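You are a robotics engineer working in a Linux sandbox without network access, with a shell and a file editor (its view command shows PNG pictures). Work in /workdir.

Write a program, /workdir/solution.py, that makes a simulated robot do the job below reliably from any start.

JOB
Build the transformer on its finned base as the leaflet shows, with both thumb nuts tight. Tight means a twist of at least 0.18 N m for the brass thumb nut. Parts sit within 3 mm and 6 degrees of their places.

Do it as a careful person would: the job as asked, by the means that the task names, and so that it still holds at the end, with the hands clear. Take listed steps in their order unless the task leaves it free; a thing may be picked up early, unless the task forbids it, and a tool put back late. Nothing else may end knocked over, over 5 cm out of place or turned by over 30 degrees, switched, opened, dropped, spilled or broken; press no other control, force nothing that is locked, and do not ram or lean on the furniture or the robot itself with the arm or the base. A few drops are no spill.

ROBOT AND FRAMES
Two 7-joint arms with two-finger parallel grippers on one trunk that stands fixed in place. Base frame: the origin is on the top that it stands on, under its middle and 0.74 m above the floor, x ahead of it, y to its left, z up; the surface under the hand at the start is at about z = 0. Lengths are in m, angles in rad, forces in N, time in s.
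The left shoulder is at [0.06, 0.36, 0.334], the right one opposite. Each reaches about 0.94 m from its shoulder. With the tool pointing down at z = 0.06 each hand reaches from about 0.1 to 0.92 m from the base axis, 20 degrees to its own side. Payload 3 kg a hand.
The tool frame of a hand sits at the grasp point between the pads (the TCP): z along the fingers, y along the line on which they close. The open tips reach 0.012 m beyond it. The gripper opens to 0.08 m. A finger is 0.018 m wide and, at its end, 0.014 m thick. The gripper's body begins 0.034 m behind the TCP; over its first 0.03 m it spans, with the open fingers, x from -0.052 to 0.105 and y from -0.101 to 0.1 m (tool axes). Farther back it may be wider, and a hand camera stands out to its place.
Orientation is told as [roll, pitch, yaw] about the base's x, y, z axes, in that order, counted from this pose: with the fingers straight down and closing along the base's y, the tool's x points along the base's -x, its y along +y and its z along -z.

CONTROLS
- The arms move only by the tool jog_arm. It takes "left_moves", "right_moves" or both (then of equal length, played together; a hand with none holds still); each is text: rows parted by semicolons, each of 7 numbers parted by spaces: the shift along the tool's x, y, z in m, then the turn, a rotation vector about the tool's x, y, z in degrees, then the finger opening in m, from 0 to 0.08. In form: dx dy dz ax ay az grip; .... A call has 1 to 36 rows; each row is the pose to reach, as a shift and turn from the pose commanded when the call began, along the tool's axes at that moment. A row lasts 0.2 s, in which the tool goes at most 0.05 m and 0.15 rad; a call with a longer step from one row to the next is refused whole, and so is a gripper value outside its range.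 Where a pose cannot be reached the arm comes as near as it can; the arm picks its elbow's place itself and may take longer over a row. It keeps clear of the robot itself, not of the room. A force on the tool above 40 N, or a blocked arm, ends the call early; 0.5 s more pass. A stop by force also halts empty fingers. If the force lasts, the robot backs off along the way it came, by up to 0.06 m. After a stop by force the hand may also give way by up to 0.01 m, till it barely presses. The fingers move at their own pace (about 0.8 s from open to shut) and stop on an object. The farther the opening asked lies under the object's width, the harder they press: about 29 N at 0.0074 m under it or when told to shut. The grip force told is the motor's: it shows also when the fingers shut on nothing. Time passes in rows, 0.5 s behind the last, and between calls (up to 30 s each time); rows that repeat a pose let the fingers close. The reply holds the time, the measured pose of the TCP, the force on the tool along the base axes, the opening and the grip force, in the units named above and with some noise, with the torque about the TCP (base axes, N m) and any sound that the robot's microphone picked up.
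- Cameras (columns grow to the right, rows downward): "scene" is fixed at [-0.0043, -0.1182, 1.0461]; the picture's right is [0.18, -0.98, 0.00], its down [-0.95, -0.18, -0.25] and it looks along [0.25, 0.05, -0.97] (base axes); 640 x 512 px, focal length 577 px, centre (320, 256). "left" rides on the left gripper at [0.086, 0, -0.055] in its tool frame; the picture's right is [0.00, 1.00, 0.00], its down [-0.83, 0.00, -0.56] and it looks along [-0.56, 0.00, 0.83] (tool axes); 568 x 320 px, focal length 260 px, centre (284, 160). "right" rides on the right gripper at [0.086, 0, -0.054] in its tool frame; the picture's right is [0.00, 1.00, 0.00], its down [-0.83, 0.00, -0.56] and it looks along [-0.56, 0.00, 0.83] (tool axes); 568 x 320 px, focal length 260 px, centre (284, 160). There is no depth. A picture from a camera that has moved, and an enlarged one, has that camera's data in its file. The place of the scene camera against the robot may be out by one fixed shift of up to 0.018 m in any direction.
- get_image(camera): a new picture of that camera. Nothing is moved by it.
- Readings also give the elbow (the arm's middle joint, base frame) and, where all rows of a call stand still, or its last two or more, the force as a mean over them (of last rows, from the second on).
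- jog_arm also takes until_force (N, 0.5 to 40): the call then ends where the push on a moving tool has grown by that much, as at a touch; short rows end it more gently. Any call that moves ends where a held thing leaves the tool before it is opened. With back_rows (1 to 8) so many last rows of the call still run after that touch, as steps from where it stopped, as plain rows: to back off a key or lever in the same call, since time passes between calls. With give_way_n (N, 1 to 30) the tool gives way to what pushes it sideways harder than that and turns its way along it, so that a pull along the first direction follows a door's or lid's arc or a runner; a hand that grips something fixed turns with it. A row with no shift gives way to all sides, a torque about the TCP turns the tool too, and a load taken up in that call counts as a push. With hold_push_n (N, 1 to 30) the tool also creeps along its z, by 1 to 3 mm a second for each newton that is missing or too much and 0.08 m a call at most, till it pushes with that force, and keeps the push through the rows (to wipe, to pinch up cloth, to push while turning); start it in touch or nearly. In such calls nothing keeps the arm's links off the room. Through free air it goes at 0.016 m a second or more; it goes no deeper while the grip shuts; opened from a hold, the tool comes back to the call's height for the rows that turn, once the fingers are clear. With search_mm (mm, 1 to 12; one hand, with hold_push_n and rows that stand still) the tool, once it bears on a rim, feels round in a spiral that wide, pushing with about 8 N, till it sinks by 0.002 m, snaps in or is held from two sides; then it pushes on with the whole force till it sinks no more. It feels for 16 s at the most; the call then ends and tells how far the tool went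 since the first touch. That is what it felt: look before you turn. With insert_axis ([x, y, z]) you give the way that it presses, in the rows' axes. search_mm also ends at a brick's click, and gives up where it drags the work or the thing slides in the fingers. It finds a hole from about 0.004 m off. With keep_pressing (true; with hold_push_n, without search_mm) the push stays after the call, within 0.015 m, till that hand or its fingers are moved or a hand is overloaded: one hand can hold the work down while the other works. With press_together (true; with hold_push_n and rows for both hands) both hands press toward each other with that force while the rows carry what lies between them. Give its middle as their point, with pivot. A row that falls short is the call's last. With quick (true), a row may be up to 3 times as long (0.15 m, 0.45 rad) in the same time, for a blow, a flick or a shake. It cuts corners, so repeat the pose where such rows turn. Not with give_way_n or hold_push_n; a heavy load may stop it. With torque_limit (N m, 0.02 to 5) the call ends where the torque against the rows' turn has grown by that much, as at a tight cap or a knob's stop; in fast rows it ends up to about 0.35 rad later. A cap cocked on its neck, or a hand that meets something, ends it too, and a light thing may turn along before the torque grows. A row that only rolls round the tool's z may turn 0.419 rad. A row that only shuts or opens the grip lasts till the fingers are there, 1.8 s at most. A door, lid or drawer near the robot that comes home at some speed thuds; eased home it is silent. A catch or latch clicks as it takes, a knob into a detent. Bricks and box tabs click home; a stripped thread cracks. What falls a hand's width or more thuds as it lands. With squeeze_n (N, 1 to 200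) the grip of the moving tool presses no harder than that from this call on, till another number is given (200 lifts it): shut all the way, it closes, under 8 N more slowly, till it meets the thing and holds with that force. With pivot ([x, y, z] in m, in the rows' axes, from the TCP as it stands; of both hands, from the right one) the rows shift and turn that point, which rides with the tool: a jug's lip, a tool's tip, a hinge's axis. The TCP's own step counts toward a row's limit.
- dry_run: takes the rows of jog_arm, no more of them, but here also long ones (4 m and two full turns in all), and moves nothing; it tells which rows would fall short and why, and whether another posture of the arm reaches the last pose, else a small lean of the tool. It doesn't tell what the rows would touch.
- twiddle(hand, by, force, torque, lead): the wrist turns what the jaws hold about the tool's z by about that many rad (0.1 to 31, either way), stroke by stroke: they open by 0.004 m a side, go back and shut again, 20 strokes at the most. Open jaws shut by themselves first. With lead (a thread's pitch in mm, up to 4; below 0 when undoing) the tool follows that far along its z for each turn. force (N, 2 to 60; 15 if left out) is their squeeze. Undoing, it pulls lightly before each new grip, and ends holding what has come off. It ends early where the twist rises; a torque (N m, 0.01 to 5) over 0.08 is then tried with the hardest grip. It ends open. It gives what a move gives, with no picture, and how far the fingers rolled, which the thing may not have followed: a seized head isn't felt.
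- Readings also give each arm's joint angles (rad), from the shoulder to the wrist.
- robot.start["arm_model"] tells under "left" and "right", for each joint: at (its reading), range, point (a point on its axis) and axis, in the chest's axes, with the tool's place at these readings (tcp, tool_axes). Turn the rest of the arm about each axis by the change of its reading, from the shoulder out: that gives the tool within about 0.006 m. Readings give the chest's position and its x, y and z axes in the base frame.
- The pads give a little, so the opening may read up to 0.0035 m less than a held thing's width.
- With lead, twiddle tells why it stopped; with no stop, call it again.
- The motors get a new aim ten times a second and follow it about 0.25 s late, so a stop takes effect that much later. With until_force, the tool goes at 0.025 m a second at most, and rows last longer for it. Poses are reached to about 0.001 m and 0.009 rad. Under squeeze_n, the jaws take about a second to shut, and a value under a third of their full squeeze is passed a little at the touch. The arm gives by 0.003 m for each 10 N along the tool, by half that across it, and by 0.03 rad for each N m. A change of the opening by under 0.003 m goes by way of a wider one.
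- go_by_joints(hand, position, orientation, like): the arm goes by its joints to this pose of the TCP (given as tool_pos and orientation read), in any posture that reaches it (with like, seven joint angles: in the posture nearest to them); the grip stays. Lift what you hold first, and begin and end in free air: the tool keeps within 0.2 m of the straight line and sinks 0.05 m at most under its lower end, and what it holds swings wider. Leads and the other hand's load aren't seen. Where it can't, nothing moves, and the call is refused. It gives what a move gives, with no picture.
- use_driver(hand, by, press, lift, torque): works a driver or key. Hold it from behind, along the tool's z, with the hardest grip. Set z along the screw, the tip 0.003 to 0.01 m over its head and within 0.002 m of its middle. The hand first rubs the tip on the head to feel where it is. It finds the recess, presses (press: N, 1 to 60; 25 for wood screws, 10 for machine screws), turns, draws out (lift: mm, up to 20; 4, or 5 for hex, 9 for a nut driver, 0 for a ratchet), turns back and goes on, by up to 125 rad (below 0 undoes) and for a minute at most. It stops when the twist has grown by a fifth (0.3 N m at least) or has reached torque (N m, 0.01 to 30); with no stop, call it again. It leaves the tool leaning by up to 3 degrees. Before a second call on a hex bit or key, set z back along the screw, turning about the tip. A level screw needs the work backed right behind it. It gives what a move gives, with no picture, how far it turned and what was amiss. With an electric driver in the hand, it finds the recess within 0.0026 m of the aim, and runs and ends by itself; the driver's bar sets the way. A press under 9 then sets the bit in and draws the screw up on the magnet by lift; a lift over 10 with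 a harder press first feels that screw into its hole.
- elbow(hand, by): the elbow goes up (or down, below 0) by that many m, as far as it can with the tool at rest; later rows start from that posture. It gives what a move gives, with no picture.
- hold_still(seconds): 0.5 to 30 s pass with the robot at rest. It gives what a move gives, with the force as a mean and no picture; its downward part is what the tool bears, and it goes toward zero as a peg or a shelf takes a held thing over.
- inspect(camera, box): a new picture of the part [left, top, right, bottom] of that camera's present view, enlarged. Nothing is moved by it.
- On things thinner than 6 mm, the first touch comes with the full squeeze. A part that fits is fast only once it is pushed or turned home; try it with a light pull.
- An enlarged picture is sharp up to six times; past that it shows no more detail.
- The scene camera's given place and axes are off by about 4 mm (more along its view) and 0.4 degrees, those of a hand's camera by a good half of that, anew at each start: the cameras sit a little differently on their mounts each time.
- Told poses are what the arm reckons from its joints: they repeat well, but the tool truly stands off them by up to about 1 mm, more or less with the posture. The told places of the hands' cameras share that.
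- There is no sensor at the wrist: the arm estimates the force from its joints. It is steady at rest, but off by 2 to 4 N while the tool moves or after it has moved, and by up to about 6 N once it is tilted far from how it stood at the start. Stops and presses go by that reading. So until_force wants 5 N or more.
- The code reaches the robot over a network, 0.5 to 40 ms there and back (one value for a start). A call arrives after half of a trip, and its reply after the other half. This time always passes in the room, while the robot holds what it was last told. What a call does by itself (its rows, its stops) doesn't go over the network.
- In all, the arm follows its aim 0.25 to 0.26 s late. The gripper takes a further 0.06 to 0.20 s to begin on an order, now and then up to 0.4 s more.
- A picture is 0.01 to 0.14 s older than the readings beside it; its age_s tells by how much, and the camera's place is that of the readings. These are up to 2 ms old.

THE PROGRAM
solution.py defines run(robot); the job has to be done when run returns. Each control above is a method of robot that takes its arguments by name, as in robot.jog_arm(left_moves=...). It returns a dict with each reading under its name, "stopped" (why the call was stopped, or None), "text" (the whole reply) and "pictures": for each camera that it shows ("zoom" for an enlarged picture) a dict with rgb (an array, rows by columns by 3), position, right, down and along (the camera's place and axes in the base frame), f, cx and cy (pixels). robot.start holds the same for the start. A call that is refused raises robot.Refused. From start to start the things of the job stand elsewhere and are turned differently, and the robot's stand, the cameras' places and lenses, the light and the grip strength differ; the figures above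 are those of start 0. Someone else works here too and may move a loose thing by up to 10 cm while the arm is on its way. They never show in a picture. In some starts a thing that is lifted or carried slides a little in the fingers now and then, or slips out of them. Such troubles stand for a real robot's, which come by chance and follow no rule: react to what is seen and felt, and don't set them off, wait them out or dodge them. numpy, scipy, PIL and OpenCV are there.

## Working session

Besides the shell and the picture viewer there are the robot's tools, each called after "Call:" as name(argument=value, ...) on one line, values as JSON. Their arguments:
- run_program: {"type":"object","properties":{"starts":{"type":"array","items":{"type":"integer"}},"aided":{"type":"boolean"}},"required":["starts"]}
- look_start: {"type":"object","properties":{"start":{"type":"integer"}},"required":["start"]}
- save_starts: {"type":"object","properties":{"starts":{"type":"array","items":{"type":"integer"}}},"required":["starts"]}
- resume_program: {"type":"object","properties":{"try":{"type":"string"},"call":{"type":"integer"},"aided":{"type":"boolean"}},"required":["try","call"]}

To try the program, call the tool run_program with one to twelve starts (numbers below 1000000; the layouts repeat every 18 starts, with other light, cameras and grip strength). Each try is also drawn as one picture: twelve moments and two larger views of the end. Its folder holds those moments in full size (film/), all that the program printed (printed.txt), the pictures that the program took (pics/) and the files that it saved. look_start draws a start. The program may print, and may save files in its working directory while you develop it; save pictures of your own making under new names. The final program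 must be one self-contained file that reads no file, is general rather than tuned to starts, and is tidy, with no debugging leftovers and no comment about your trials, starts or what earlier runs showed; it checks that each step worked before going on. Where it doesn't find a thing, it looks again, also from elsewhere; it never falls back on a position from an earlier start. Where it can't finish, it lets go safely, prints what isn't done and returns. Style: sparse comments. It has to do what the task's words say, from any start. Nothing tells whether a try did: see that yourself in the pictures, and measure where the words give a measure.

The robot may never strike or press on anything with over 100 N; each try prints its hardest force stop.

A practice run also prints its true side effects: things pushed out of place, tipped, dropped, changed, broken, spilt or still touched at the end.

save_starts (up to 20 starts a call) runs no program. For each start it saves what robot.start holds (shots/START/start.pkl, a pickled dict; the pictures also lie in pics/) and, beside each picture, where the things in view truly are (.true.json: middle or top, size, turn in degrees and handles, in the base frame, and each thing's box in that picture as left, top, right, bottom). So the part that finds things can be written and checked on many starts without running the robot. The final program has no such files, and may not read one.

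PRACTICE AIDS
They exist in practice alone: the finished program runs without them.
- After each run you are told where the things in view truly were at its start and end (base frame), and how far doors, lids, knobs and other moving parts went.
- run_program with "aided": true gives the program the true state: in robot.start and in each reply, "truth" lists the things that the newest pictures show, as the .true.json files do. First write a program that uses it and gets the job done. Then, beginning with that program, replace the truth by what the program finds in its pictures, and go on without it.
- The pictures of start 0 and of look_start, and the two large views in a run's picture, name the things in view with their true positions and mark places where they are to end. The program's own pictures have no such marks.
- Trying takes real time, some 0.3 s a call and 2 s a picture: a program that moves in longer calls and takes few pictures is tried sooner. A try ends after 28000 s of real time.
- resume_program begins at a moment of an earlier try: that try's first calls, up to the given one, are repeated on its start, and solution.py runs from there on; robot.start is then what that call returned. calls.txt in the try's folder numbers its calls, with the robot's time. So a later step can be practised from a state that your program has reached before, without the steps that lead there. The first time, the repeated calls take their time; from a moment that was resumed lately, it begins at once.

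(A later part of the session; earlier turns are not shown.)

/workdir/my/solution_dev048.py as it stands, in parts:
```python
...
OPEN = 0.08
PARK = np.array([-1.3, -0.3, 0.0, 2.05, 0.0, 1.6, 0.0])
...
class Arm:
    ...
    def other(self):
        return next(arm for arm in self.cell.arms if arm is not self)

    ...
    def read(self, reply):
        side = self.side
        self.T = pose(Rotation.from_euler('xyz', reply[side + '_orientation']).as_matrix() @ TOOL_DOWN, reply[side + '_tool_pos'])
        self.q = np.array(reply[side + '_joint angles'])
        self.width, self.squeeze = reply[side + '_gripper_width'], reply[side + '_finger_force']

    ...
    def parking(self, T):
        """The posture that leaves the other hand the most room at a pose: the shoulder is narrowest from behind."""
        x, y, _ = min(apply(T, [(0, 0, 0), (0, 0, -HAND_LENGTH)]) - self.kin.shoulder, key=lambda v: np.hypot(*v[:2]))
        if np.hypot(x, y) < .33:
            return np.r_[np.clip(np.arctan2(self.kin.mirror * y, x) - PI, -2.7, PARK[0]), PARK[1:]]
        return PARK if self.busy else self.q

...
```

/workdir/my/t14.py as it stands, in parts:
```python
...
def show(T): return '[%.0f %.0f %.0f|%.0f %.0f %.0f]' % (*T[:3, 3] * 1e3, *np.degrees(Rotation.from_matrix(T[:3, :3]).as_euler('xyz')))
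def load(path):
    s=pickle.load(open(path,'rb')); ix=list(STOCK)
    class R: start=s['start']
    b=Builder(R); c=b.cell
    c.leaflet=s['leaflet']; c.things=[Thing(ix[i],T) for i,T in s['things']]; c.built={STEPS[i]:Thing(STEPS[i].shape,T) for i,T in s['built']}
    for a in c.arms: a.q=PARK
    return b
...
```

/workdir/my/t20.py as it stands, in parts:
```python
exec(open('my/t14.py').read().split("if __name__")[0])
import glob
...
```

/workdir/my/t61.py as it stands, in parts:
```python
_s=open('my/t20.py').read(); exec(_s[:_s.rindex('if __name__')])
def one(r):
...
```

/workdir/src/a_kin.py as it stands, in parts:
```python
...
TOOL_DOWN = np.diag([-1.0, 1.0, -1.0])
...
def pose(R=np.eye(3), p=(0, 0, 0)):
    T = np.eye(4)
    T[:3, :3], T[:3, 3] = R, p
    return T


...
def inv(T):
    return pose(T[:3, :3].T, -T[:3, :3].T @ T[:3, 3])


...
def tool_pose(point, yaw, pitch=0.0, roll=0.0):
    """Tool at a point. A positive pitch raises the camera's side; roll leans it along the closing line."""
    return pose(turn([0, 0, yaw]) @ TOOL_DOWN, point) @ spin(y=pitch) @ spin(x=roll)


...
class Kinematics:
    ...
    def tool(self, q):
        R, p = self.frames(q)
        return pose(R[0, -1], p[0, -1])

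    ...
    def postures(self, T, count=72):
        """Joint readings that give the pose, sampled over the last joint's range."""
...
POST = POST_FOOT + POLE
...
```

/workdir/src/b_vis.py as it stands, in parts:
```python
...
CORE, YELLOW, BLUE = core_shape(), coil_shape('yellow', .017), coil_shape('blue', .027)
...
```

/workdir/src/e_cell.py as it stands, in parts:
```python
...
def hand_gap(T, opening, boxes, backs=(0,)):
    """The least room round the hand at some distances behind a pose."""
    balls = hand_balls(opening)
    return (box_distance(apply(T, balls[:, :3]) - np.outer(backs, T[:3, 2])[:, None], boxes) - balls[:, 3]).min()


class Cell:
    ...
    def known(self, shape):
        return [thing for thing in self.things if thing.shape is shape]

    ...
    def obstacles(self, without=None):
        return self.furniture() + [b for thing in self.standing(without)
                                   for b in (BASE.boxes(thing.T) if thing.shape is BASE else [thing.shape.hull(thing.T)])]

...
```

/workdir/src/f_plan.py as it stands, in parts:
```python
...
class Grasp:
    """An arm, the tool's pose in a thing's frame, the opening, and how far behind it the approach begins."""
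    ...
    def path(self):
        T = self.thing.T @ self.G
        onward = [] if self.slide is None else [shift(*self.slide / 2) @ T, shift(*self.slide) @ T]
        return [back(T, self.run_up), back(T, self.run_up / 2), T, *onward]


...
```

```bash
cd /workdir; cat > my/t62.py <<'EOF'
_s=open('my/t20.py').read(); exec(_s[:_s.rindex('if __name__')])
b=load('runs/047_start115/state2.pkl'); c=b.cell; c.wall=.625
for a in c.arms: a.calibrated=True; a.T=a.kin.tool(a.q)
th=c.known(BLUE)[0]; boxes=c.obstacles(th); arm=c.arms[1]
T=tool_pose((-.0052,.1233,.0449),np.radians(30),.55); print(show(T@pose(TOOL_DOWN)))
print(hand_gap(T,0,boxes+POST,(0,.015,.03,.045)))
for d in np.arange(.14,.04,-.01): print(round(d,2),hand_gap(T,OPEN,boxes+POST,(d,)),hand_gap(T,0,boxes+POST,(d,)))
for ru in (.14,.1,.06):
    g=Grasp(arm,th,inv(th.T)@T,0,ru,0); q,e=arm.postures(g.path(),boxes); print(ru,np.c_[q,e])
print(arm.other.parking(T))
for a in (-1.3,-1.6,-2,-2.4,-2.7):
    arm.other.parking=lambda T:np.r_[a,PARK[1:]]
    g=Grasp(arm,th,inv(th.T)@T,0,.1,0); q,e=arm.postures(g.path(),boxes); print(a,e)
EOF
OMP_NUM_THREADS=1 timeout 550 python3 my/t62.py; sed -n '/^\[97 /,/^\[112 /p' runs/047_start115/dev.txt | cut -c1-250
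```

```text
[-5 123 45|0 32 30]
0.01826449747458827
0.14 0.09135259487832867 0.09135259487832867
0.13 0.08583030301440894 0.08583030301440894
0.12 0.07867358206339345 0.07867358206339345
0.11 0.07203704590622984 0.07203704590622984
0.1 0.0660384113899492 0.0660384113899492
0.09 0.06081640995214354 0.06081640995214354
0.08 0.05652613345031746 0.05652613345031746
0.07 0.0533269507676544 0.0533269507676544
0.06 0.047170387805803037 0.047170387805803037
0.05 0.04001702270376948 0.04001702270376948
0.14 []
0.1 [[ 0.957  0.426  0.537  2.131  0.279  0.984  0.77   0.092]
 [ 0.783  0.48   0.716  2.135  0.167  0.966  0.85   0.159]
 [ 0.651  0.544  0.852  2.138  0.056  0.956  0.93   0.159]
 [ 0.55   0.614  0.957  2.138 -0.055  0.956  1.01   0.159]
 [ 0.47   0.691  1.042  2.135 -0.166  0.965  1.09   0.159]
 [ 0.405  0.773  1.112  2.131 -0.278  0.984  1.169  0.159]
 [ 0.351  0.863  1.174  2.124 -0.391  1.013  1.249  0.159]
 [ 0.306  0.962  1.231  2.114 -0.506  1.055  1.329  0.159]
 [ 0.267  1.072  1.287  2.102 -0.625  1.11   1.409  0.159]
 [ 0.234  1.199  1.345  2.089 -0.749  1.184  1.488  0.159]
 [ 0.206  1.349  1.409  2.073 -0.88   1.282  1.568  0.159]
 [ 0.187  1.535  1.487  2.055 -1.027  1.417  1.648  0.159]
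 [-2.184 -0.426 -2.604  2.131  0.279  0.984  0.77   0.092]
 [-2.359 -0.48  -2.425  2.135  0.167  0.966  0.85   0.159]
 [-2.49  -0.544 -2.289  2.138  0.056  0.956  0.93   0.159]
 [-2.592 -0.614 -2.184  2.138 -0.055  0.956  1.01   0.159]
 [-2.672 -0.691 -2.1    2.135 -0.166  0.965  1.09   0.159]
 [-2.737 -0.773 -2.03   2.131 -0.278  0.984  1.169  0.159]
 [-2.79  -0.863 -1.968  2.124 -0.391  1.013  1.249  0.159]
 [-2.836 -0.962 -1.91   2.114 -0.506  1.055  1.329  0.088]]
0.06 [[ 0.993  0.476  0.53   2.174  0.283  0.886  0.77   0.092]
 [ 0.842  0.525  0.679  2.178  0.169  0.868  0.85   0.352]
 [ 0.722  0.582  0.797  2.181  0.057  0.859  0.93   0.457]
 [ 0.625  0.645  0.891  2.181 -0.055  0.859  1.01   0.536]
 [ 0.545  0.713  0.969  2.178 -0.168  0.868  1.09   0.486]
 [ 0.478  0.787  1.036  2.174 -0.281  0.886  1.169  0.516]
 [ 0.419  0.869  1.095  2.167 -0.396  0.914  1.249  0.358]
 [ 0.367  0.959  1.151  2.157 -0.512  0.953  1.329  0.276]
 [ 0.32   1.061  1.205  2.145 -0.632  1.007  1.409  0.275]
 [ 0.277  1.18   1.262  2.132 -0.758  1.079  1.488  0.354]
 [ 0.238  1.323  1.324  2.116 -0.892  1.175  1.568  0.503]
 [ 0.203  1.505  1.399  2.098 -1.042  1.31   1.648  0.571]
 [-2.148 -0.476 -2.612  2.174  0.283  0.886  0.77   0.092]
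 [-2.299 -0.525 -2.462  2.178  0.169  0.868  0.85   0.352]
 [-2.419 -0.582 -2.345  2.181  0.057  0.859  0.93   0.457]
 [-2.516 -0.645 -2.25   2.181 -0.055  0.859  1.01   0.536]
 [-2.596 -0.713 -2.172  2.178 -0.168  0.868  1.09   0.486]
 [-2.664 -0.787 -2.106  2.174 -0.281  0.886  1.169  0.516]
 [-2.723 -0.869 -2.046  2.167 -0.396  0.914  1.249  0.358]
 [-2.775 -0.959 -1.991  2.157 -0.512  0.953  1.329  0.276]
 [-2.821 -1.061 -1.936  2.145 -0.632  1.007  1.409  0.136]]
[-1.725 -0.3    0.     2.05   0.     1.6    0.   ]
-1.3 []
-1.6 []
-2 [0.092 0.157 0.157 0.157 0.157 0.157 0.157 0.157 0.157 0.157 0.157 0.157 0.092 0.157 0.157 0.157 0.157 0.157 0.157 0.088]
-2.4 []
-2.7 []
[97 112s] right jog_arm move<withdraw  p [203.9  72.5 169.7] err [-0.2 0.7 0.7|0.1 0.0 0.0] w 66.2 ff 0.0 F [ 1.1  0.3 -0.6] q [ 0.48  0.01  0.76  2.54 -0.02  0.59 -2.23]  
[97 112s] VERIFY [-0.9 -0.2 0.5|-0.2 0.1 -0.2]
[97 112s] STATE state2 97
[97 112s] >> plan blue coil
[97 112s] << plan ('right', '[4.4 99.8 0.0|-0.0 0.0 56.9]', 'tool', '[-5.2 123.3 44.9|0.0 31.5 30.0]', 0.1, 1.23, 'least', 0.15, array([ 0.04, -0.01,  0.  ]), None) cpu 16.2
[97 112s] >> reach_for 
[101 135s]   recognise#42 blue coil [  4. 100.  14.] [6.2 98.4 0.3|-0.0 0.1 57.0]
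[101 135s]   fit#43 refit blue coil share 1.00 n 183 d [-0.2 -2.2 0.3|-0.0 0.1 0.2] 
[102 137s] right jog_arm move<reach_for  p [ 12.2 131.   75. ] err [-0.1 -0.1 0.2|-0.1 0.1 0.0] w 0.0 ff 24.4 F [ 1.6  0.2 -1.6] q [0.72 0.64 0.81 2.2  0.01 0.8  0.96]  
[103 137s]   fit#44 refit blue coil share 0.93 n 226 d [0.3 0.4 0.9|0.1 0.2 -0.1] 
[104 138s] right jog_arm move<reach_for  p [  4.9 126.8  60.2] err [0.4 -0.3 -0.1|-0.1 0.1 0.1] w 0.0 ff 24.5 F [ 2.   1.1 -1. ] q [ 0.74  0.66  0.79  2.21 -0.01  0.76  0.97]  
[105 140s] right jog_arm feel_to<reach_for {'until_force': 8} p [ -3.4 123.7  45. ] err [0.2 1.3 0.1|0.2 -0.3 0.0] w 0.0 ff 23.9 F [ 3.6  0.2 -0.1] q [ 0.78  0.69  0.76  2.22 -0.02  0.72  0.98]  
[105 140s] >> drag 
[106 142s] right jog_arm drag<g {'until_force': 5} p [ -3.7 123.1  42.3] err [-0.3 -0.6 6.3|0.0 0.0 0.0] w 0.0 ff 23.7 F [ 2.3 -0.1  0.8] q [ 0.78  0.69  0.76  2.22 -0.02  0.71  0.98] stopped in row 6 (right hand): the force on the tool changed by as
[107 143s] right jog_arm drag<g  p [ -3.6 123.4  42.2] err [0.1 0.3 1.9|-0.0 0.0 0.1] w 0.0 ff 24.5 F [ 1.9 -0.2  2.5] q [ 0.78  0.69  0.76  2.22 -0.02  0.71  0.98]  
[108 145s] right jog_arm drag<g {'until_force': 18} p [ 35.7 116.5  42.1] err [0.1 0.8 1.8|0.1 -0.0 -0.0] w 0.0 ff 23.5 F [ 0.8  1.9 10.9] q [ 0.72  0.67  0.74  2.23 -0.03  0.74  0.92]  
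[109 147s] right jog_arm drag<g  p [ 35.6 115.4  50.5] err [-0.1 -1.1 -3.6|-0.1 0.0 0.0] w 0.0 ff 24.6 F [ 2.3  0.9 -1. ] q [ 0.7   0.65  0.76  2.24 -0.02  0.75  0.92]  
[110 148s] right jog_arm drag<g  p [ 57.7 127.7  93.2] err [-0.3 -0.7 -0.1|0.0 -0.0 -0.0] w 59.5 ff 0.0 F [ 2.1 -0.5 -0.5] q [0.64 0.57 0.8  2.21 0.03 0.87 0.89]  
[111 148s]   recognise#45 blue coil [45. 92. 14.] [43.6 91.9 0.1|-0.3 0.0 55.4]
[111 148s]   fit#46 refit blue coil share 0.95 n 232 d [-1.4 1.3 0.1|-0.3 0.0 -1.6] 
[111 148s] >> plan blue coil
[111 148s] << plan ('right', '[43.6 91.9 0.0|-0.0 0.0 55.4]', 'tool', '[49.6 100.6 17.2|0.0 -25.8 -124.6]', 0.1, 0.54, 'least', 0.4, None, ('[280.0 300.0 0.0|-0.0 0.0 10.4]', 'tool', '[290.4 301.9 17.2|0.0 -25.8 -169.6]')) cpu 1.1
[111 148s] >> reach_for 
[116 156s]   recognise#47 blue coil [44. 92. 14.] [43.4 92.2 0.3|0.0 0.1 55.4]
[116 156s]   fit#48 refit blue coil share 0.93 n 219 d [0.1 0.3 0.3|0.0 0.1 0.0] 
[117 158s] right jog_arm move<reach_for  p [ 58.8 113.8  49. ] err [0.7 0.4 0.3|-0.1 0.2 -0.4] w 64.6 ff 0.1 F [ 1.3  0.2 -0.7] q [ 0.43  0.96  1.06  2.14 -0.7   1.05 -2.14]  
[118 158s]   fit#49 refit blue coil share 0.89 n 218 d [0.3 -0.1 0.3|0.1 -0.1 -0.0] 
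[119 160s] right jog_arm move<reach_for  p [ 53.6 106.4  32.8] err [-0.6 -1.1 -0.6|-0.2 -0.3 0.2] w 64.6 ff 0.0 F [ 2.8  1.2 -1.6] q [ 0.45  0.97  1.02  2.15 -0.73  1.02 -2.12]  
[120 161s] right jog_arm feel_to<reach_for {'until_force': 8} p [ 49.9 101.8  17.8] err [0.2 0.8 0.6|-0.0 0.1 0.1] w 64.6 ff 0.1 F [ 1.3 -0.4 -1.1] q [ 0.46  0.99  1.    2.16 -0.75  0.99 -2.12]  
[120 161s] >> pick 
[121 163s] right jog_arm set_grip<grab {'squeeze_n': 200} p [ 50.  101.8  17.8] err [0.1 0.0 0.0|0.1 0.1 0.1] w 52.3 ff 31.4 F [ 1.5  0.  -0.7] q [ 0.46  0.99  1.    2.16 -0.75  0.99 -2.12]  
[122 165s] right jog_arm pick<g  p [ 73.1 135.2 108.9] err [-0.4 -0.3 0.5|0.2 -0.2 -0.1] w 52.3 ff 30.3 F [ 1.5 -0.3 -1.9] q [ 0.38  0.89  1.16  2.08 -0.61  1.17 -2.19]  
[123 165s]   fit#50 check_load blue coil share 0.77 n 167 d [-0.4 -0.3 0.4|-0.1 -0.3 -0.2] 
[123 165s]   fit#51 check_load blue coil share 0.57 n 176 d [-0.0 1.5 -0.0|0.3 0.6 -0.7] 
[123 165s]   fit#52 check_load blue coil share 0.52 n 166 d [-2.0 1.0 0.1|-0.1 0.7 -0.2] 
[123 165s]   fit#53 check_load blue coil share 0.79 n 121 d [4.2 2.4 -2.6|-0.0 -8.0 -0.0] 
[123 165s]   fit#54 check_load blue coil share 0.63 n 199 d [0.6 0.1 0.4|-0.1 0.4 -0.2] 
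[123 165s]   fit#55 check_load blue coil share 0.51 n 162 d [-6.8 -3.1 -0.8|-0.1 -0.6 -0.0] 
[123 165s]   fit#56 check_load blue coil share 0.46 n 167 d [0.9 0.4 -1.2|-0.1 -3.7 0.0] 
[123 165s]   fit#57 check_load blue coil share 0.52 n 196 d [-2.6 -0.5 -1.0|-0.5 1.1 -0.1] 
[123 165s] >> lay_down 
[128 173s]   fit#58 check_load blue coil share 0.83 n 175 d [0.8 -1.5 -0.6|-0.1 -1.4 -0.3] 
[129 174s] right jog_arm move<lay_down  p [289.7 300.5  54.8] err [0.1 -0.3 0.4|0.0 0.0 -0.2] w 52.3 ff 31.1 F [ 2.6  0.3 -2.3] q [ 0.74  1.38  0.76  0.83 -0.15  1.55 -2.15]  
[130 176s] right jog_arm lay_down<g {'until_force': 6} p [289.7 300.4  47.9] err [0.0 -0.1 -0.5|0.0 0.0 0.0] w 52.3 ff 30.4 F [ 1.8  0.7 -1. ] q [ 0.74  1.39  0.76  0.81 -0.15  1.55 -2.16]  
[131 177s] right jog_arm set_grip<let_go  p [289.8 300.4  47.9] err [0.1 0.0 0.0|0.0 0.0 0.0] w 66.2 ff 0.1 F [2.5 0.3 0.8] q [ 0.74  1.39  0.76  0.81 -0.15  1.55 -2.16]  
[132 178s] right jog_arm lay_down<g  p [312.  303.6  76.1] err [-73.2 -14.2 -82.8|-0.2 -0.1 -0.0] w 66.2 ff 0.1 F [ 3.6  0.4 -0.7] q [ 0.86  1.48  0.73  0.47 -0.13  1.76 -2.18]  SHORT
[132 178s] TEXT time: 177.8 | right hand out of reach, approached as far as the arm can: row 3 (row 3: the arm is stretched; short by 0.019 m and 0.0 rad) | right joints allow a turn about the tool's z of: [4.363, -1.396] | head pan, tilt: [-0.304, 1
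[133 178s]   recognise#59 blue coil [280. 300.  14.] None
[133 178s]   fit#60 refit blue coil share 0.97 n 187 d [-12.4 -1.2 0.4|0.0 0.0 0.2] 
[133 178s] >> plan blue coil
[133 178s] << plan ('right', '[268.0 296.5 0.0|0.0 0.0 10.6]', 'tool', '[268.0 296.5 23.0|-0.0 -0.0 -169.4]', 0.14, 3.51, 'least', 0.4, None, None) cpu 0.0
[133 178s] >> reach_for 
[137 181s]   recognise#61 blue coil [268. 297.  14.] [267.8 296.6 0.5|-0.0 -0.0 10.6]
[137 181s]   fit#62 refit blue coil share 0.86 n 236 d [-0.2 0.1 0.5|-0.0 -0.0 -0.0] 
[138 183s] right jog_arm move<reach_for  p [268.  297.   57.3] err [0.2 0.4 -0.7|-0.0 0.1 -0.0] w 76.3 ff 0.0 F [ 0.5  0.8 -0.2] q [ 0.61  1.04  0.82  1.56 -0.89  0.95 -1.6 ]  
[139 183s]   fit#63 refit blue coil share 1.00 n 215 d [0.3 -0.0 0.6|0.0 0.0 0.0] 
[140 184s] right jog_arm move<reach_for  p [268.  296.   41.2] err [-0.1 -0.7 0.2|0.1 0.0 -0.1] w 76.3 ff 0.0 F [ 0.6  0.8 -0.6] q [ 0.62  1.07  0.81  1.55 -0.9   0.93 -1.59]  
[141 186s] right jog_arm feel_to<reach_for {'until_force': 8} p [267.9 296.8  23.1] err [-0.2 0.1 0.1|0.1 0.0 -0.1] w 76.3 ff 0.0 F [ 0.7  1.1 -0.4] q [ 0.64  1.1   0.78  1.53 -0.92  0.91 -1.59]  
[141 186s] >> pick 
[142 188s] right jog_arm set_grip<grab {'squeeze_n': 200} p [267.9 296.7  23.1] err [0.0 -0.1 0.0|0.0 0.0 0.1] w 52.2 ff 31.3 F [ 0.8  1.7 -0.3] q [ 0.64  1.1   0.78  1.53 -0.92  0.91 -1.59]  
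[143 190s] right jog_arm pick<g  p [267.6 297.3 163.4] err [-0.3 0.7 0.3|0.0 0.0 0.0] w 52.2 ff 30.8 F [ 2.1  0.  -3.1] q [ 0.54  0.89  0.94  1.58 -0.79  1.09 -1.64]  
[144 190s]   fit#64 check_load blue coil share 0.91 n 193 d [-0.0 0.1 0.6|0.0 -0.1 0.1] 
[144 190s] >> insert right blue coil
[149 196s]   fit#65 refit base share 0.93 n 526 d [0.2 -0.1 -0.6|-0.0 0.2 0.0] 
[150 196s]   fit#66 check_load blue coil share 0.96 n 193 d [-0.0 -0.0 -0.0|-0.1 -0.1 -0.0] 
[151 198s] right jog_arm move<line_up  p [191.6  67.9  91.1] err [-0.4 -0.1 0.1|-0.0 -0.1 0.2] w 52.2 ff 30.8 F [ 0.7  0.  -2.5] q [-0.02  0.61  1.17  2.48 -1.03  0.67 -1.51]  
[152 198s]   fit#67 refit base share 0.95 n 354 d [-0.2 0.0 -0.1|0.0 -0.1 -0.1] 
[152 198s]   fit#68 check_load blue coil share 0.89 n 183 d [0.1 -0.0 0.1|-0.0 0.1 -0.0] 
[153 200s] right jog_arm insert<g {'until_force': 6} p [191.6  67.9  75.8] err [-0.1 -0.0 0.9|0.1 -0.1 -0.3] w 52.2 ff 30.8 F [ 0.9 -0.3  0. ] q [ 0.03  0.64  1.1   2.48 -1.07  0.65 -1.48] stopped in row 10 (right hand): the force on the tool changed
[154 202s] right jog_arm insert<g {'hold_push_n': np.float64(10.266666666666667), 'give_way_n': 2} p [191.6  68.1  75.7] err [0.0 0.2 -0.1|-0.1 -0.0 0.0] w 52.2 ff 31.3 F [ 1.1 -2.   8.8] q [ 0.03  0.64  1.1   2.47 -1.07  0.65 -1.48]  
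[155 202s]   fit#69 refit base share 0.90 n 290 d [0.3 0.1 0.0|-0.0 -0.1 -0.0] 
[155 202s]   fit#70 check_load blue coil share 0.90 n 144 d [0.1 -0.0 -0.0|-0.0 -0.1 0.0] 
[155 202s] LEFT [0.33 0.33 0.22 0.22 0.39 0.39 0.28 0.28]
[156 204s] right jog_arm set_grip<let_go  p [191.6  68.1  75.7] err [0.0 0.0 0.0|0.0 0.0 0.0] w 66.1 ff 0.1 F [ 1.3  0.1 -0.5] q [ 0.03  0.64  1.1   2.47 -1.07  0.65 -1.48]  
[157 205s] right jog_arm move<set_in  p [191.7  66.8 122. ] err [0.1 -1.3 -3.7|0.0 0.0 0.0] w 66.1 ff 0.0 F [ 1.3  0.3 -0.4] q [-0.14  0.56  1.31  2.51 -0.93  0.7  -1.57]  
[157 205s] >> verify blue coil
[158 205s]   fit#71 refit base share 0.89 n 588 d [-0.2 -0.2 -0.3|-0.0 0.0 0.1] 
[158 205s]   fit#72 locate blue coil share 0.88 n 190 d [-0.1 -0.1 0.8|-0.0 -0.3 -0.5] 
[159 206s] right jog_arm move<withdraw  p [191.9  67.  168.9] err [0.2 0.2 -0.1|0.0 0.0 0.0] w 66.1 ff 0.1 F [ 2.1 -0.4 -0.9] q [-0.34  0.55  1.55  2.52 -0.81  0.8  -1.64]  
[159 206s] VERIFY [-0.1 -0.1 0.8|-0.0 -0.3 -0.5]
[159 206s] STATE state3 159
[159 206s] >> plan upper core
[159 206s] << plan ('left', '[137.9 -86.2 32.5|-180.0 -0.0 74.2]', 'tool', '[137.9 -86.2 22.5|-0.0 0.0 164.2]', 0.14, 1.9, 'least', 0.4, None, ('[280.0 -50.0 32.5|-180.0 -0.0 -60.8]', 'tool', '[280.0 -50.0 22.5|-0.0 0.0 29.2]')) cpu 0.7
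[159 206s] >> calibrate left
[175 233s] left go_by_joints REFUSED it found no way there; nothing moved q [-0.44 -0.86  1.26  2.76  0.96  1.53 -0.07] like [-0.17 -0.96  1.45  2.65  1.16  1.09  1.41] from [222.2 135.8 175.1|-180.0 -28.7 175.8] to [209.22   0.09 169.16] [-0.    0. 
[176 234s] left jog_arm move<hop  p [228.7  93.8 169.4] err [0.4 0.1 0.1|-0.1 -0.2 -0.1] w 80.0 ff 0.0 F [ 1.1  0.5 -1. ] q [-0.39 -1.02  1.35  2.71  1.09  1.48  0.37]  
[177 236s] left jog_arm move<hop  p [224.1  48.1 167.6] err [-0.4 0.6 0.1|0.0 0.1 0.2] w 80.0 ff 0.0 F [ 0.8  0.2 -2.5] q [-0.32 -1.16  1.41  2.67  1.22  1.44  0.84]  
[178 238s] left jog_arm move<hop  p [209.1  -0.5 168.8] err [-0.1 -0.6 -0.4|0.1 -0.1 -0.2] w 80.0 ff 0.2 F [1.6 0.1 1. ] q [-0.17 -0.95  1.45  2.65  1.15  1.09  1.41]  
[179 238s]   recognise#73 base [192.  68.  26.] [191.7 67.9 -0.5|0.0 0.1 19.9]
[179 238s]   fit#74 calibrate base share 0.86 n 523 d [0.5 -0.3 0.4|-0.1 -0.1 0.2] mount [-0.3 0.2 0.3|-0.1 0.0 -0.1]
[179 238s]   fit#75 calibrate base share 0.85 n 523 d [0.0 -0.0 -0.0|-0.0 -0.0 0.0] mount [-0.0 -0.1 -0.0|-0.0 0.0 -0.0]
[179 238s]   fit#76 calibrate base share 0.85 n 523 d [0.0 -0.0 -0.0|-0.0 -0.0 0.0] mount [-0.0 -0.1 0.0|-0.0 0.0 -0.0]
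[179 238s] << calibrate [-0.4 0.1 0.3|-0.1 0.0 -0.1] base [192.3 67.8 -0.1|-0.0 0.0 20.1] cpu 3.4
[179 238s] >> plan upper core
[179 238s] << plan ('left', '[137.9 -86.2 32.5|-180.0 -0.0 74.2]', 'tool', '[137.9 -86.2 22.5|-0.0 0.0 164.2]', 0.14, 2.05, 'least', 0.4, None, ('[280.0 -50.0 32.5|-180.0 -0.0 -60.8]', 'tool', '[280.0 -50.0 22.5|-0.0 0.0 29.2]')) cpu 0.7
[179 238s] >> reach_for 
[183 245s]   recognise#77 core [138. -86.  16.] [140.4 -87.2 31.5|-179.9 0.0 74.6]
[183 245s]   fit#78 refit core share 0.83 n 203 d [-0.3 2.7 1.0|0.1 -0.0 -0.4] 
[184 247s] left jog_arm move<reach_for  p [140.7 -86.6  57.5] err [0.4 0.6 -0.0|0.2 -0.2 0.1] w 80.0 ff 0.1 F [ 2.4 -1.1  1. ] q [ 0.41  0.53  0.85  2.46 -0.93  0.5  -1.36]  
[185 247s]   fit#79 refit core share 0.83 n 211 d [0.7 0.3 0.6|-0.1 -0.1 0.4] 
[186 248s] left jog_arm move<reach_for  p [140.  -86.4  40.4] err [-0.8 0.2 -0.1|-0.0 -0.1 -0.0] w 80.0 ff 0.0 F [ 0.  -1.2  0.8] q [ 0.45  0.57  0.79  2.44 -1.    0.47 -1.32]  
[187 250s] left jog_arm feel_to<reach_for {'until_force': 8} p [141.  -86.9  22.7] err [0.2 -0.3 0.2|-0.0 -0.1 -0.0] w 80.0 ff 0.0 F [0.8 0.7 0.1] q [ 0.5   0.62  0.73  2.42 -1.06  0.46 -1.28]  
< truncated lines 163-501 >
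...5 -0.0 -0.0] 
[491 688s]   fit#202 locate nut share 0.95 n 97 d [0.0 0.1 1.5|0.5 -0.1 -0.0] 
[491 688s] NUT [0.0 0.2 3.0|0.5 -0.0 -0.0]
[492 690s] right jog_arm move<run_down  p [147.3  48.8 118.9] err [0.1 -0.7 -0.1|-0.3 0.2 -0.5] w 39.4 ff 0.1 F [ 1.2 -0.6  0.1] q [-0.18  0.63  1.4   2.58 -1.03  0.74 -2.8 ]  
[493 691s] right jog_arm set_grip<run_down {'squeeze_n': 13} p [147.4  48.8 118.9] err [0.1 0.0 0.0|0.0 -0.1 0.1] w 25.8 ff 11.8 F [ 1.  -1.2  1. ] q [-0.18  0.63  1.4   2.58 -1.03  0.74 -2.8 ]  
[494 694s] right jog_arm run_down<g  p [148.4  48.4 118. ] err [1.1 -0.4 -0.9|0.6 -0.0 96.0] w 25.8 ff 12.2 F [ 4.8 -0.3 -0.7] q [ 0.5   0.09  0.83  2.67 -0.16  0.42  1.21]  
[495 695s] right jog_arm set_grip<let_go  p [147.4  48.7 118. ] err [-1.0 0.3 0.0|-0.1 -0.0 0.6] w 39.7 ff 0.0 F [ 1.6  1.  -1.6] q [ 0.5   0.09  0.83  2.67 -0.16  0.42  1.21]  
[496 698s] right jog_arm g<tighten  p [147.4  48.5 118.3] err [-1.0 0.1 0.3|0.2 -0.4 -95.6] w 39.7 ff 0.3 F [ 2.3 -0.4 -0.7] q [-0.18  0.63  1.4   2.59 -1.03  0.74 -2.8 ]  
[497 698s]   fit#203 refit base share 0.93 n 520 d [0.1 -1.2 -0.1|-0.1 -0.1 0.7] 
[497 698s]   fit#204 locate nut share 0.92 n 97 d [-0.0 0.2 -0.0|0.4 -0.2 -0.0] 
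[497 698s]   fit#205 locate nut share 0.92 n 97 d [-0.0 0.2 1.5|0.4 -0.2 -0.0] 
[497 698s] NUT [-0.0 0.2 2.2|0.4 -0.2 -0.0]
[498 699s] right jog_arm move<run_down  p [147.4  48.4 118.3] err [-0.4 0.5 0.2|-0.1 0.1 -0.6] w 39.7 ff 0.1 F [ 1.9 -0.2 -1.1] q [-0.18  0.62  1.4   2.59 -1.03  0.73 -2.79]  
[499 701s] right jog_arm set_grip<run_down {'squeeze_n': 13} p [147.5  48.4 118.2] err [0.1 0.0 -0.1|0.0 -0.1 0.4] w 25.8 ff 13.0 F [ 2.4  0.5 -1. ] q [-0.18  0.62  1.4   2.59 -1.03  0.74 -2.8 ]  
[500 704s] right jog_arm run_down<g  p [147.3  48.  116.5] err [-0.1 -0.4 -1.8|0.3 0.0 96.6] w 25.4 ff 12.0 F [ 1.2  0.5 -0.9] q [ 0.51  0.1   0.82  2.67 -0.17  0.41  1.21]  
[501 705s] right jog_arm set_grip<let_go  p [147.3  48.1 117. ] err [0.0 0.1 0.5|0.0 0.0 0.0] w 39.5 ff 0.1 F [ 1.1  0.5 -1.7] q [ 0.51  0.09  0.82  2.67 -0.17  0.42  1.21]  
[502 708s] right jog_arm g<tighten  p [148.4  48.1 117.4] err [1.1 0.1 0.9|0.3 -0.3 -96.0] w 39.5 ff 0.0 F [ 1.9 -0.2 -0.6] q [-0.18  0.62  1.39  2.59 -1.03  0.73 -2.81]  
[503 708s]   fit#206 refit base share 0.92 n 520 d [-0.2 -0.1 -0.0|-0.1 -0.1 -0.0] 
[503 708s]   fit#207 locate nut share 0.94 n 97 d [0.0 0.2 0.0|0.5 -0.1 -0.0] 
[503 708s]   fit#208 locate nut share 0.94 n 97 d [0.0 0.2 1.5|0.5 -0.1 -0.0] 
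[503 708s] NUT [0.0 0.2 1.5|0.5 -0.1 -0.0]
[504 709s] right jog_arm move<run_down  p [146.7  48.  117.1] err [-0.9 0.2 -0.3|-0.1 0.4 -0.6] w 39.5 ff 0.0 F [ 2.1 -0.7 -1.2] q [-0.18  0.62  1.39  2.59 -1.02  0.73 -2.8 ]  
[505 711s] right jog_arm set_grip<run_down {'squeeze_n': 13} p [147.2  48.  117.1] err [0.5 0.0 0.0|0.0 0.0 0.0] w 25.0 ff 11.6 F [ 1.6 -1.7 -0.9] q [-0.18  0.62  1.39  2.59 -1.03  0.73 -2.8 ]  
[506 714s] right jog_arm run_down<g  p [147.2  47.9 116. ] err [0.5 -0.1 -1.1|-0.1 -0.4 96.4] w 25.0 ff 12.0 F [ 1.7 -1.1 -0.7] q [ 0.52  0.1   0.81  2.67 -0.18  0.41  1.22]  
[507 715s] right jog_arm set_grip<let_go  p [147.3  47.9 116. ] err [0.1 0.0 0.0|0.1 0.6 0.1] w 39.0 ff 0.1 F [ 2.2 -1.2  0. ] q [ 0.52  0.1   0.81  2.67 -0.16  0.41  1.2 ]  
[508 718s] right jog_arm g<tighten  p [146.7  48.  116.5] err [-0.5 0.1 0.5|-0.4 0.2 -95.9] w 39.0 ff 0.0 F [ 1.8 -0.7  0.2] q [-0.17  0.62  1.39  2.59 -1.03  0.72 -2.8 ]  
[509 718s]   fit#209 refit base share 0.96 n 520 d [-0.3 0.0 -0.2|-0.1 -0.1 0.0] 
[509 718s]   fit#210 locate nut share 0.94 n 97 d [0.0 0.2 0.0|0.5 -0.2 -0.0] 
[509 718s]   fit#211 locate nut share 0.94 n 97 d [0.0 0.2 1.5|0.5 -0.2 -0.0] 
[509 718s] NUT [0.0 0.2 0.8|0.5 -0.2 -0.0]
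[510 720s] right jog_arm move<run_down  p [147.7  47.8 116.5] err [0.5 0.1 -0.0|0.0 -0.2 -0.3] w 39.0 ff 0.1 F [ 1.1 -0.7 -0.7] q [-0.17  0.61  1.39  2.59 -1.03  0.72 -2.79]  
[511 721s] right jog_arm set_grip<run_down {'squeeze_n': 13} p [147.5  47.8 116.5] err [-0.2 0.0 0.0|0.0 0.0 0.0] w 25.4 ff 12.1 F [ 1.5 -0.9 -0.7] q [-0.17  0.61  1.39  2.59 -1.03  0.72 -2.79]  
[512 724s] right jog_arm run_down<g  p [147.3  47.7 115.9] err [-0.4 -0.1 -0.6|-0.1 0.2 96.6] w 25.8 ff 13.1 F [ 1.4  0.4 -0.3] q [ 0.53  0.09  0.8   2.67 -0.18  0.41  1.22]  
[513 725s] right jog_arm set_grip<let_go  p [147.3  47.7 115.9] err [0.0 0.0 0.0|0.0 0.0 0.0] w 39.7 ff 0.0 F [ 1.7  0.6 -0.7] q [ 0.53  0.1   0.8   2.67 -0.18  0.41  1.22]  
[514 728s] right jog_arm g<tighten  p [147.6  47.4 115.8] err [0.3 -0.3 -0.1|-0.2 0.2 -96.0] w 39.7 ff 0.0 F [ 1.6 -1.1 -1.4] q [-0.17  0.61  1.39  2.59 -1.03  0.71 -2.81]  
[515 728s]   fit#212 refit base share 0.92 n 520 d [-0.5 -1.2 -0.0|-0.1 -0.0 -1.3] 
[515 728s]   fit#213 locate nut share 0.91 n 97 d [0.0 0.2 0.1|0.6 -0.2 -0.0] 
[515 728s]   fit#214 locate nut share 0.90 n 97 d [0.0 0.1 1.6|0.6 -0.2 -0.0] 
[515 728s] NUT [0.0 0.2 0.2|0.6 -0.2 -0.0]
[516 730s] right jog_arm move<run_down  p [146.3  47.9 115.8] err [-0.4 0.4 -0.3|-0.1 -0.4 -0.5] w 39.7 ff 0.1 F [ 1.8 -0.3 -1.4] q [-0.16  0.6   1.38  2.59 -1.03  0.72 -2.79]  
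[517 731s] right jog_arm set_grip<run_down {'squeeze_n': 13} p [146.4  47.9 115.7] err [0.1 0.0 -0.1|0.0 0.0 -0.1] w 25.4 ff 12.4 F [ 1.3 -0.1 -1.2] q [-0.16  0.6   1.38  2.59 -1.03  0.72 -2.79]  
[518 733s] right jog_arm run_down<g  p [146.   47.4 115.2] err [-0.3 -0.5 -0.6|0.6 0.6 -149.2] w 25.8 ff 13.2 F [ 0.5 -3.8  0.2] q [ 0.2   0.16  1.1   2.66 -0.37  0.44 -0.63]  
[519 735s] right jog_arm set_grip<let_go  p [146.   47.4 115.2] err [0.0 0.0 0.0|0.0 0.0 -0.1] w 39.7 ff 0.0 F [ 1.5 -0.6 -0.2] q [ 0.19  0.16  1.1   2.66 -0.38  0.44 -0.63]  
[519 735s] >> wring right second nut
[520 736s] right jog_arm g<tighten  p [146.5  47.8 116.1] err [0.5 0.4 0.9|0.2 0.4 23.8] w 39.7 ff 0.1 F [ 1.  -0.8 -0.2] q [ 0.1   0.2   1.18  2.66 -0.45  0.45 -1.  ]  
[536 746s]   fit#215 refit base share 0.89 n 496 d [-1.5 0.3 0.1|0.1 0.1 -3.2] 
[536 746s]   fit#216 locate nut share 0.94 n 93 d [-0.3 -0.6 0.2|0.1 -0.1 -0.0] 
[536 746s]   fit#217 locate nut share 0.94 n 93 d [-0.3 -0.6 1.7|0.1 -0.1 -0.0] 
[536 746s] NUT [-0.3 -0.6 -0.1|0.1 -0.1 -0.0]
[537 747s] right jog_arm move<wring  p [144.   49.5 116.4] err [-0.6 -0.3 0.4|-0.1 -0.1 -0.1] w 39.7 ff 0.0 F [ 1.4 -0.5 -0.2] q [ 0.05  0.24  1.22  2.65 -0.52  0.47 -1.23]  
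[538 749s] right jog_arm set_grip<wring {'squeeze_n': 29} p [143.9  49.2 116.3] err [-0.1 -0.3 -0.1|0.0 0.0 0.6] w 25.0 ff 30.8 F [ 1.5 -2.1  0. ] q [ 0.05  0.24  1.22  2.65 -0.53  0.47 -1.24]  
[548 755s]   fit#218 refit base share 0.99 n 529 d [-0.5 -0.2 -0.0|-0.0 0.2 0.2] 
[548 755s] TWIST [0.24 0.28 0.26 0.32 0.32 0.39 0.37 0.27 0.24] 0.3044655760512418 0.24802590202428484
[558 762s]   fit#219 refit base share 0.98 n 466 d [-0.1 -0.0 -0.1|0.1 0.1 -0.1] 
[558 762s] TWIST [0.19 0.15 0.13 0.11 0.1  0.14 0.06 0.04 0.02] 0.3044655760512418 0.15403061360293405
[560 762s]   fit#220 refit base share 0.96 n 491 d [0.0 -0.0 -0.1|0.1 -0.0 -0.7] 
[562 763s]   fit#221 refit base share 0.93 n 519 d [0.1 0.2 -0.1|0.1 -0.1 -0.0] 
[564 764s]   fit#222 refit base share 0.98 n 535 d [0.1 0.0 -0.2|0.0 -0.2 -0.1] 
[566 765s]   fit#223 refit base share 0.85 n 523 d [0.1 -0.1 0.2|0.0 -0.1 0.0] 
[568 766s]   fit#224 refit base share 0.83 n 524 d [0.2 -0.1 0.2|-0.1 -0.2 -0.1] 
[570 766s]   fit#225 refit base share 0.92 n 486 d [0.3 0.2 -0.3|-0.0 -0.0 0.1] 
[572 767s]   fit#226 refit base share 0.95 n 524 d [-0.0 -0.2 0.3|-0.0 -0.0 0.1] 
[574 768s]   fit#227 refit base share 0.90 n 490 d [0.1 -0.0 0.2|-0.0 -0.0 -0.1] 
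[575 769s] right jog_arm set_grip<let_go  p [144.3  49.6 115.8] err [0.0 0.0 -0.1|0.0 0.0 0.0] w 38.7 ff 0.2 F [ 1.1 -0.4  1. ] q [ 0.4   0.12  0.92  2.67 -0.24  0.41  0.31]  
[575 769s] WRUNG 0.3044655760512418
[576 771s] right jog_arm move<withdraw  p [144.3  49.2 169.8] err [0.0 -0.4 0.8|0.0 0.0 0.0] w 38.7 ff 0.0 F [ 1.7  0.1 -1.7] q [ 0.42 -0.16  0.98  2.66  0.23  0.58 -0.04]  
[576 771s] STATE state7 576
[576 771s] >> hand_at first nut
[578 772s]   fit#228 refit base share 0.88 n 592 d [-0.7 0.2 -0.0|-0.0 0.2 0.2] 
[578 772s]   fit#229 locate nut share 0.96 n 89 d [0.3 0.2 0.3|0.5 -0.3 -0.0] 
[578 772s]   fit#230 locate nut share 0.96 n 89 d [0.3 0.4 2.2|0.6 -0.3 -0.0] 
[579 772s]   fit#231 refit base share 0.87 n 592 d [-0.2 -0.1 0.1|-0.1 0.2 0.1] 
[579 772s]   fit#232 locate nut share 0.93 n 89 d [0.2 0.0 0.4|0.3 0.0 0.0] 
[579 772s]   fit#233 locate nut share 0.93 n 89 d [0.2 0.1 1.8|0.4 0.0 0.0] 
[579 772s] NUT [0.2 0.0 1.0|0.3 0.0 0.0]
[580 774s] right jog_arm move<hand_at  p [234.6  74.8 136.5] err [-0.2 0.2 -0.6|0.1 0.1 0.0] w 45.8 ff 0.0 F [ 1.6 -0.3  0.2] q [ 0.33  0.18  0.83  2.5  -0.27  0.53 -0.45]  
[581 775s] right jog_arm feel_to<hand_at {'until_force': 8} p [235.   74.3 117.8] err [0.2 -0.3 0.7|0.1 0.0 -0.0] w 45.8 ff 0.0 F [ 1.5 -0.6 -0.8] q [ 0.34  0.26  0.8   2.5  -0.38  0.5  -0.37]  
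[581 775s] >> run_down right first nut 
[582 778s] right jog_arm g<tighten  p [234.9  74.9 117.6] err [0.1 0.3 0.5|0.1 0.4 172.1] w 45.8 ff 0.1 F [ 1.1 -0.1 -0.4] q [-0.14  0.62  1.25  2.43 -0.96  0.74 -2.98]  
[583 778s]   fit#234 refit base share 0.85 n 524 d [-0.2 -0.1 0.6|-0.1 0.1 -0.2] 
[583 778s]   fit#235 locate nut share 0.90 n 97 d [0.1 0.1 -0.5|0.5 -0.0 -0.0] 
[583 778s]   fit#236 locate nut share 0.90 n 97 d [0.1 0.0 1.0|0.5 -0.0 -0.0] 
[583 778s] NUT [0.1 0.1 0.5|0.5 -0.0 -0.0]
[584 779s] right jog_arm move<run_down  p [234.5  73.9 117.5] err [-0.3 -0.5 0.3|-0.0 0.1 -0.1] w 45.8 ff 0.0 F [ 1.5  0.3 -0.3] q [-0.15  0.62  1.25  2.44 -0.96  0.74 -2.99]  
[585 781s] right jog_arm set_grip<run_down {'squeeze_n': 13} p [234.9  73.9 117.4] err [0.4 0.0 -0.1|0.0 0.0 0.0] w 25.6 ff 11.5 F [ 2.1 -0.1 -0.9] q [-0.14  0.62  1.25  2.44 -0.96  0.74 -2.99]  
[586 784s] right jog_arm run_down<g  p [235.2  73.9 115.9] err [0.7 0.0 -1.6|0.1 -0.1 84.9] w 25.8 ff 14.2 F [ 4.1 -1.4  0.1] q [ 0.67  0.2   0.49  2.5  -0.21  0.47  1.3 ]  
[587 785s] right jog_arm set_grip<let_go  p [234.1  74.3 115.9] err [-1.1 0.4 0.0|0.0 0.0 -0.1] w 39.7 ff 0.1 F [ 1.1 -0.6 -0.8] q [ 0.67  0.2   0.5   2.5  -0.21  0.47  1.3 ]  
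[588 788s] right jog_arm g<tighten  p [234.5  73.6 115.7] err [-0.7 -0.3 -0.2|-0.2 -0.2 -90.3] w 39.7 ff 0.2 F [ 1.5 -0.2 -0.7] q [-0.13  0.61  1.23  2.44 -0.94  0.72 -2.9 ]  
[589 788s]   fit#237 refit base share 0.78 n 486 d [0.1 -0.3 0.5|0.0 0.1 -0.3] 
[589 788s]   fit#238 locate nut share 0.94 n 97 d [0.2 0.1 0.3|0.5 -0.1 -0.0] 
[589 788s]   fit#239 locate nut share 0.94 n 97 d [0.1 0.1 1.7|0.5 -0.1 -0.0] 
[589 788s] NUT [0.2 0.1 0.0|0.5 -0.1 -0.0]
[590 789s] right jog_arm move<run_down  p [234.8  74.5 116.8] err [-0.3 0.6 0.3|-0.0 0.2 -0.4] w 39.7 ff 0.1 F [ 2.   0.  -0.7] q [-0.13  0.6   1.23  2.44 -0.94  0.72 -2.9 ]  
[591 791s] right jog_arm set_grip<run_down {'squeeze_n': 13} p [235.2  74.2 116.8] err [0.4 -0.3 0.0|0.0 0.0 0.0] w 25.8 ff 12.1 F [ 2.4 -1.1 -1.5] q [-0.13  0.6   1.23  2.44 -0.94  0.72 -2.9 ]  
[592 792s] right jog_arm run_down<g  p [235.2  74.2 116.4] err [0.4 -0.3 -0.4|-0.2 -0.2 -62.3] w 25.8 ff 11.3 F [ 1.1 -2.5 -0.8] q [ 0.01  0.43  1.1   2.46 -0.72  0.6  -1.96]  
[593 793s] right jog_arm set_grip<let_go  p [235.2  74.2 117.3] err [0.0 0.0 0.9|0.0 0.0 0.0] w 39.7 ff 0.0 F [ 1.1 -1.  -0.3] q [ 0.    0.43  1.1   2.46 -0.71  0.6  -1.96]  
[593 793s] >> wring right first nut
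[610 804s]   fit#240 refit base share 0.92 n 506 d [-0.6 0.3 -0.4|-0.0 0.1 -0.4] 
[610 804s]   fit#241 locate nut share 0.95 n 97 d [-0.0 0.2 0.5|0.3 -0.1 -0.0] 
[610 804s]   fit#242 locate nut share 0.94 n 97 d [-0.0 0.2 2.0|0.2 -0.1 -0.0] 
[610 804s] NUT [-0.0 0.2 0.3|0.3 -0.1 -0.0]
[611 806s] right jog_arm move<wring  p [235.   74.1 116. ] err [0.4 0.3 0.1|0.3 0.0 -0.1] w 39.7 ff 0.0 F [ 1.   0.4 -0.9] q [ 0.01  0.43  1.1   2.47 -0.72  0.59 -1.95]  
[612 807s] right jog_arm set_grip<wring {'squeeze_n': 29} p [235.  74. 116.] err [0.0 -0.1 0.0|0.0 0.0 0.0] w 25.3 ff 31.2 F [ 1.5  0.4 -1. ] q [ 0.01  0.43  1.1   2.47 -0.72  0.59 -1.95]  
[622 813s]   fit#243 refit base share 0.95 n 484 d [0.3 -0.0 0.1|-0.1 0.1 -0.1] 
[622 813s] TWIST [ 0.13  0.06  0.05  0.07 -0.02 -0.01  0.06 -0.03  0.04] 0.04283483865993533 0.060276170353291934
[632 820s]   fit#244 refit base share 0.87 n 445 d [0.1 -0.2 0.9|-0.0 -0.0 -0.3] 
[632 820s] TWIST [0.02 0.07 0.03 0.06 0.05 0.07 0.11 0.12 0.13] 0.0789892541309112 0.40797855791417864
[642 826s]   fit#245 refit base share 0.94 n 440 d [-0.2 -0.0 0.7|-0.0 0.0 0.1] 
[642 826s] TWIST [0.13 0.12 0.11 0.18 0.22 0.13 0.13 0.14 0.17] 0.14552801300869 0.2870470919671275
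[652 832s]   fit#246 refit base share 0.90 n 491 d [-0.1 -0.3 0.9|0.0 0.0 -0.3] 
[652 832s] TWIST [0.1  0.17 0.24 0.2  0.17 0.18 0.19 0.09 0.11] 0.1729252455675087 0.5883734596437761
[662 839s]   fit#247 refit base share 0.97 n 520 d [-0.0 2.8 0.9|-0.0 0.1 -3.6] 
[662 839s] TWIST [0.11 0.19 0.17 0.12 0.32 0.29 0.26 0.22 0.18] 0.21401555125326888 4.147437189898296
[672 845s]   fit#248 refit base share 0.93 n 486 d [0.1 -0.0 0.3|-0.0 0.1 -0.3] 
[672 845s] TWIST [0.15 0.19 0.18 0.11 0.14 0.03 0.04 0.08 0.  ] 0.2202112829693545 4.477716061026242
[673 847s] right jog_arm set_grip<let_go  p [235.   73.5 116.3] err [0.1 0.0 -0.1|0.0 0.0 0.0] w 39.2 ff 0.0 F [ 1.3 -0.9 -1.6] q [ 0.3   0.27  0.83  2.5  -0.41  0.49 -0.55]  
[673 847s] WRUNG 0.2202112829693545
[674 848s] right jog_arm move<withdraw  p [234.7  73.3 168.9] err [-0.3 -0.2 -0.1|0.0 0.0 0.0] w 39.2 ff 0.0 F [ 1.5  0.3 -1.5] q [ 0.18  0.07  1.    2.51 -0.1   0.59 -0.77]  
[674 848s] STATE state8 674
[674 848s] >> hand_at second nut
[677 852s]   fit#249 refit base share 0.94 n 552 d [-0.2 -0.1 -0.5|-0.1 0.1 -0.2] 
[677 852s]   fit#250 locate nut share 0.91 n 93 d [-0.0 -0.3 0.8|0.3 -0.2 -0.0] 
[677 852s]   fit#251 locate nut share 0.94 n 93 d [-0.2 -0.6 2.5|0.1 -0.1 -0.0] 
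[678 852s]   fit#252 refit base share 0.91 n 551 d [0.0 -0.4 -0.5|-0.1 0.1 0.0] 
[678 852s]   fit#253 locate nut share 0.94 n 93 d [-0.2 -0.2 0.6|0.3 -0.2 -0.0] 
[678 852s]   fit#254 locate nut share 0.95 n 93 d [-0.2 -0.2 2.0|0.3 -0.1 -0.0] 
[678 852s] NUT [-0.2 -0.2 0.5|0.3 -0.1 -0.0]
[679 853s] right jog_arm move<hand_at  p [142.8  56.1 135.8] err [-0.0 0.1 -0.2|0.4 0.3 -0.2] w 46.2 ff 0.1 F [ 2.6 -1.3 -0.7] q [-0.2   0.5   1.46  2.59 -0.86  0.67 -2.39]  
[680 855s] right jog_arm feel_to<hand_at {'until_force': 8} p [142.8  56.5 116.3] err [-0.0 0.5 0.3|-0.3 -0.1 -0.1] w 46.2 ff 0.0 F [ 1.8 -0.2 -0.8] q [-0.08  0.51  1.33  2.58 -0.9   0.65 -2.35]  
[681 855s]   fit#255 refit base share 0.90 n 479 d [-0.2 -0.1 0.1|-0.1 0.1 -0.0] 
[681 855s]   fit#256 locate nut share 0.99 n 93 d [-0.1 -0.0 -0.3|0.3 -0.4 -0.0] 
[681 855s]   fit#257 locate nut share 0.99 n 93 d [-0.1 -0.0 1.2|0.3 -0.4 -0.0] 
[681 855s] NUT [-0.1 -0.0 0.1|0.3 -0.4 -0.0]
[682 856s] right jog_arm move<withdraw  p [142.5  56.1 168.6] err [-0.3 -0.4 -0.4|0.2 -0.1 -0.0] w 46.2 ff 0.0 F [ 0.7 -0.4 -1.3] q [-0.35  0.53  1.65  2.59 -0.8   0.78 -2.42]  
```

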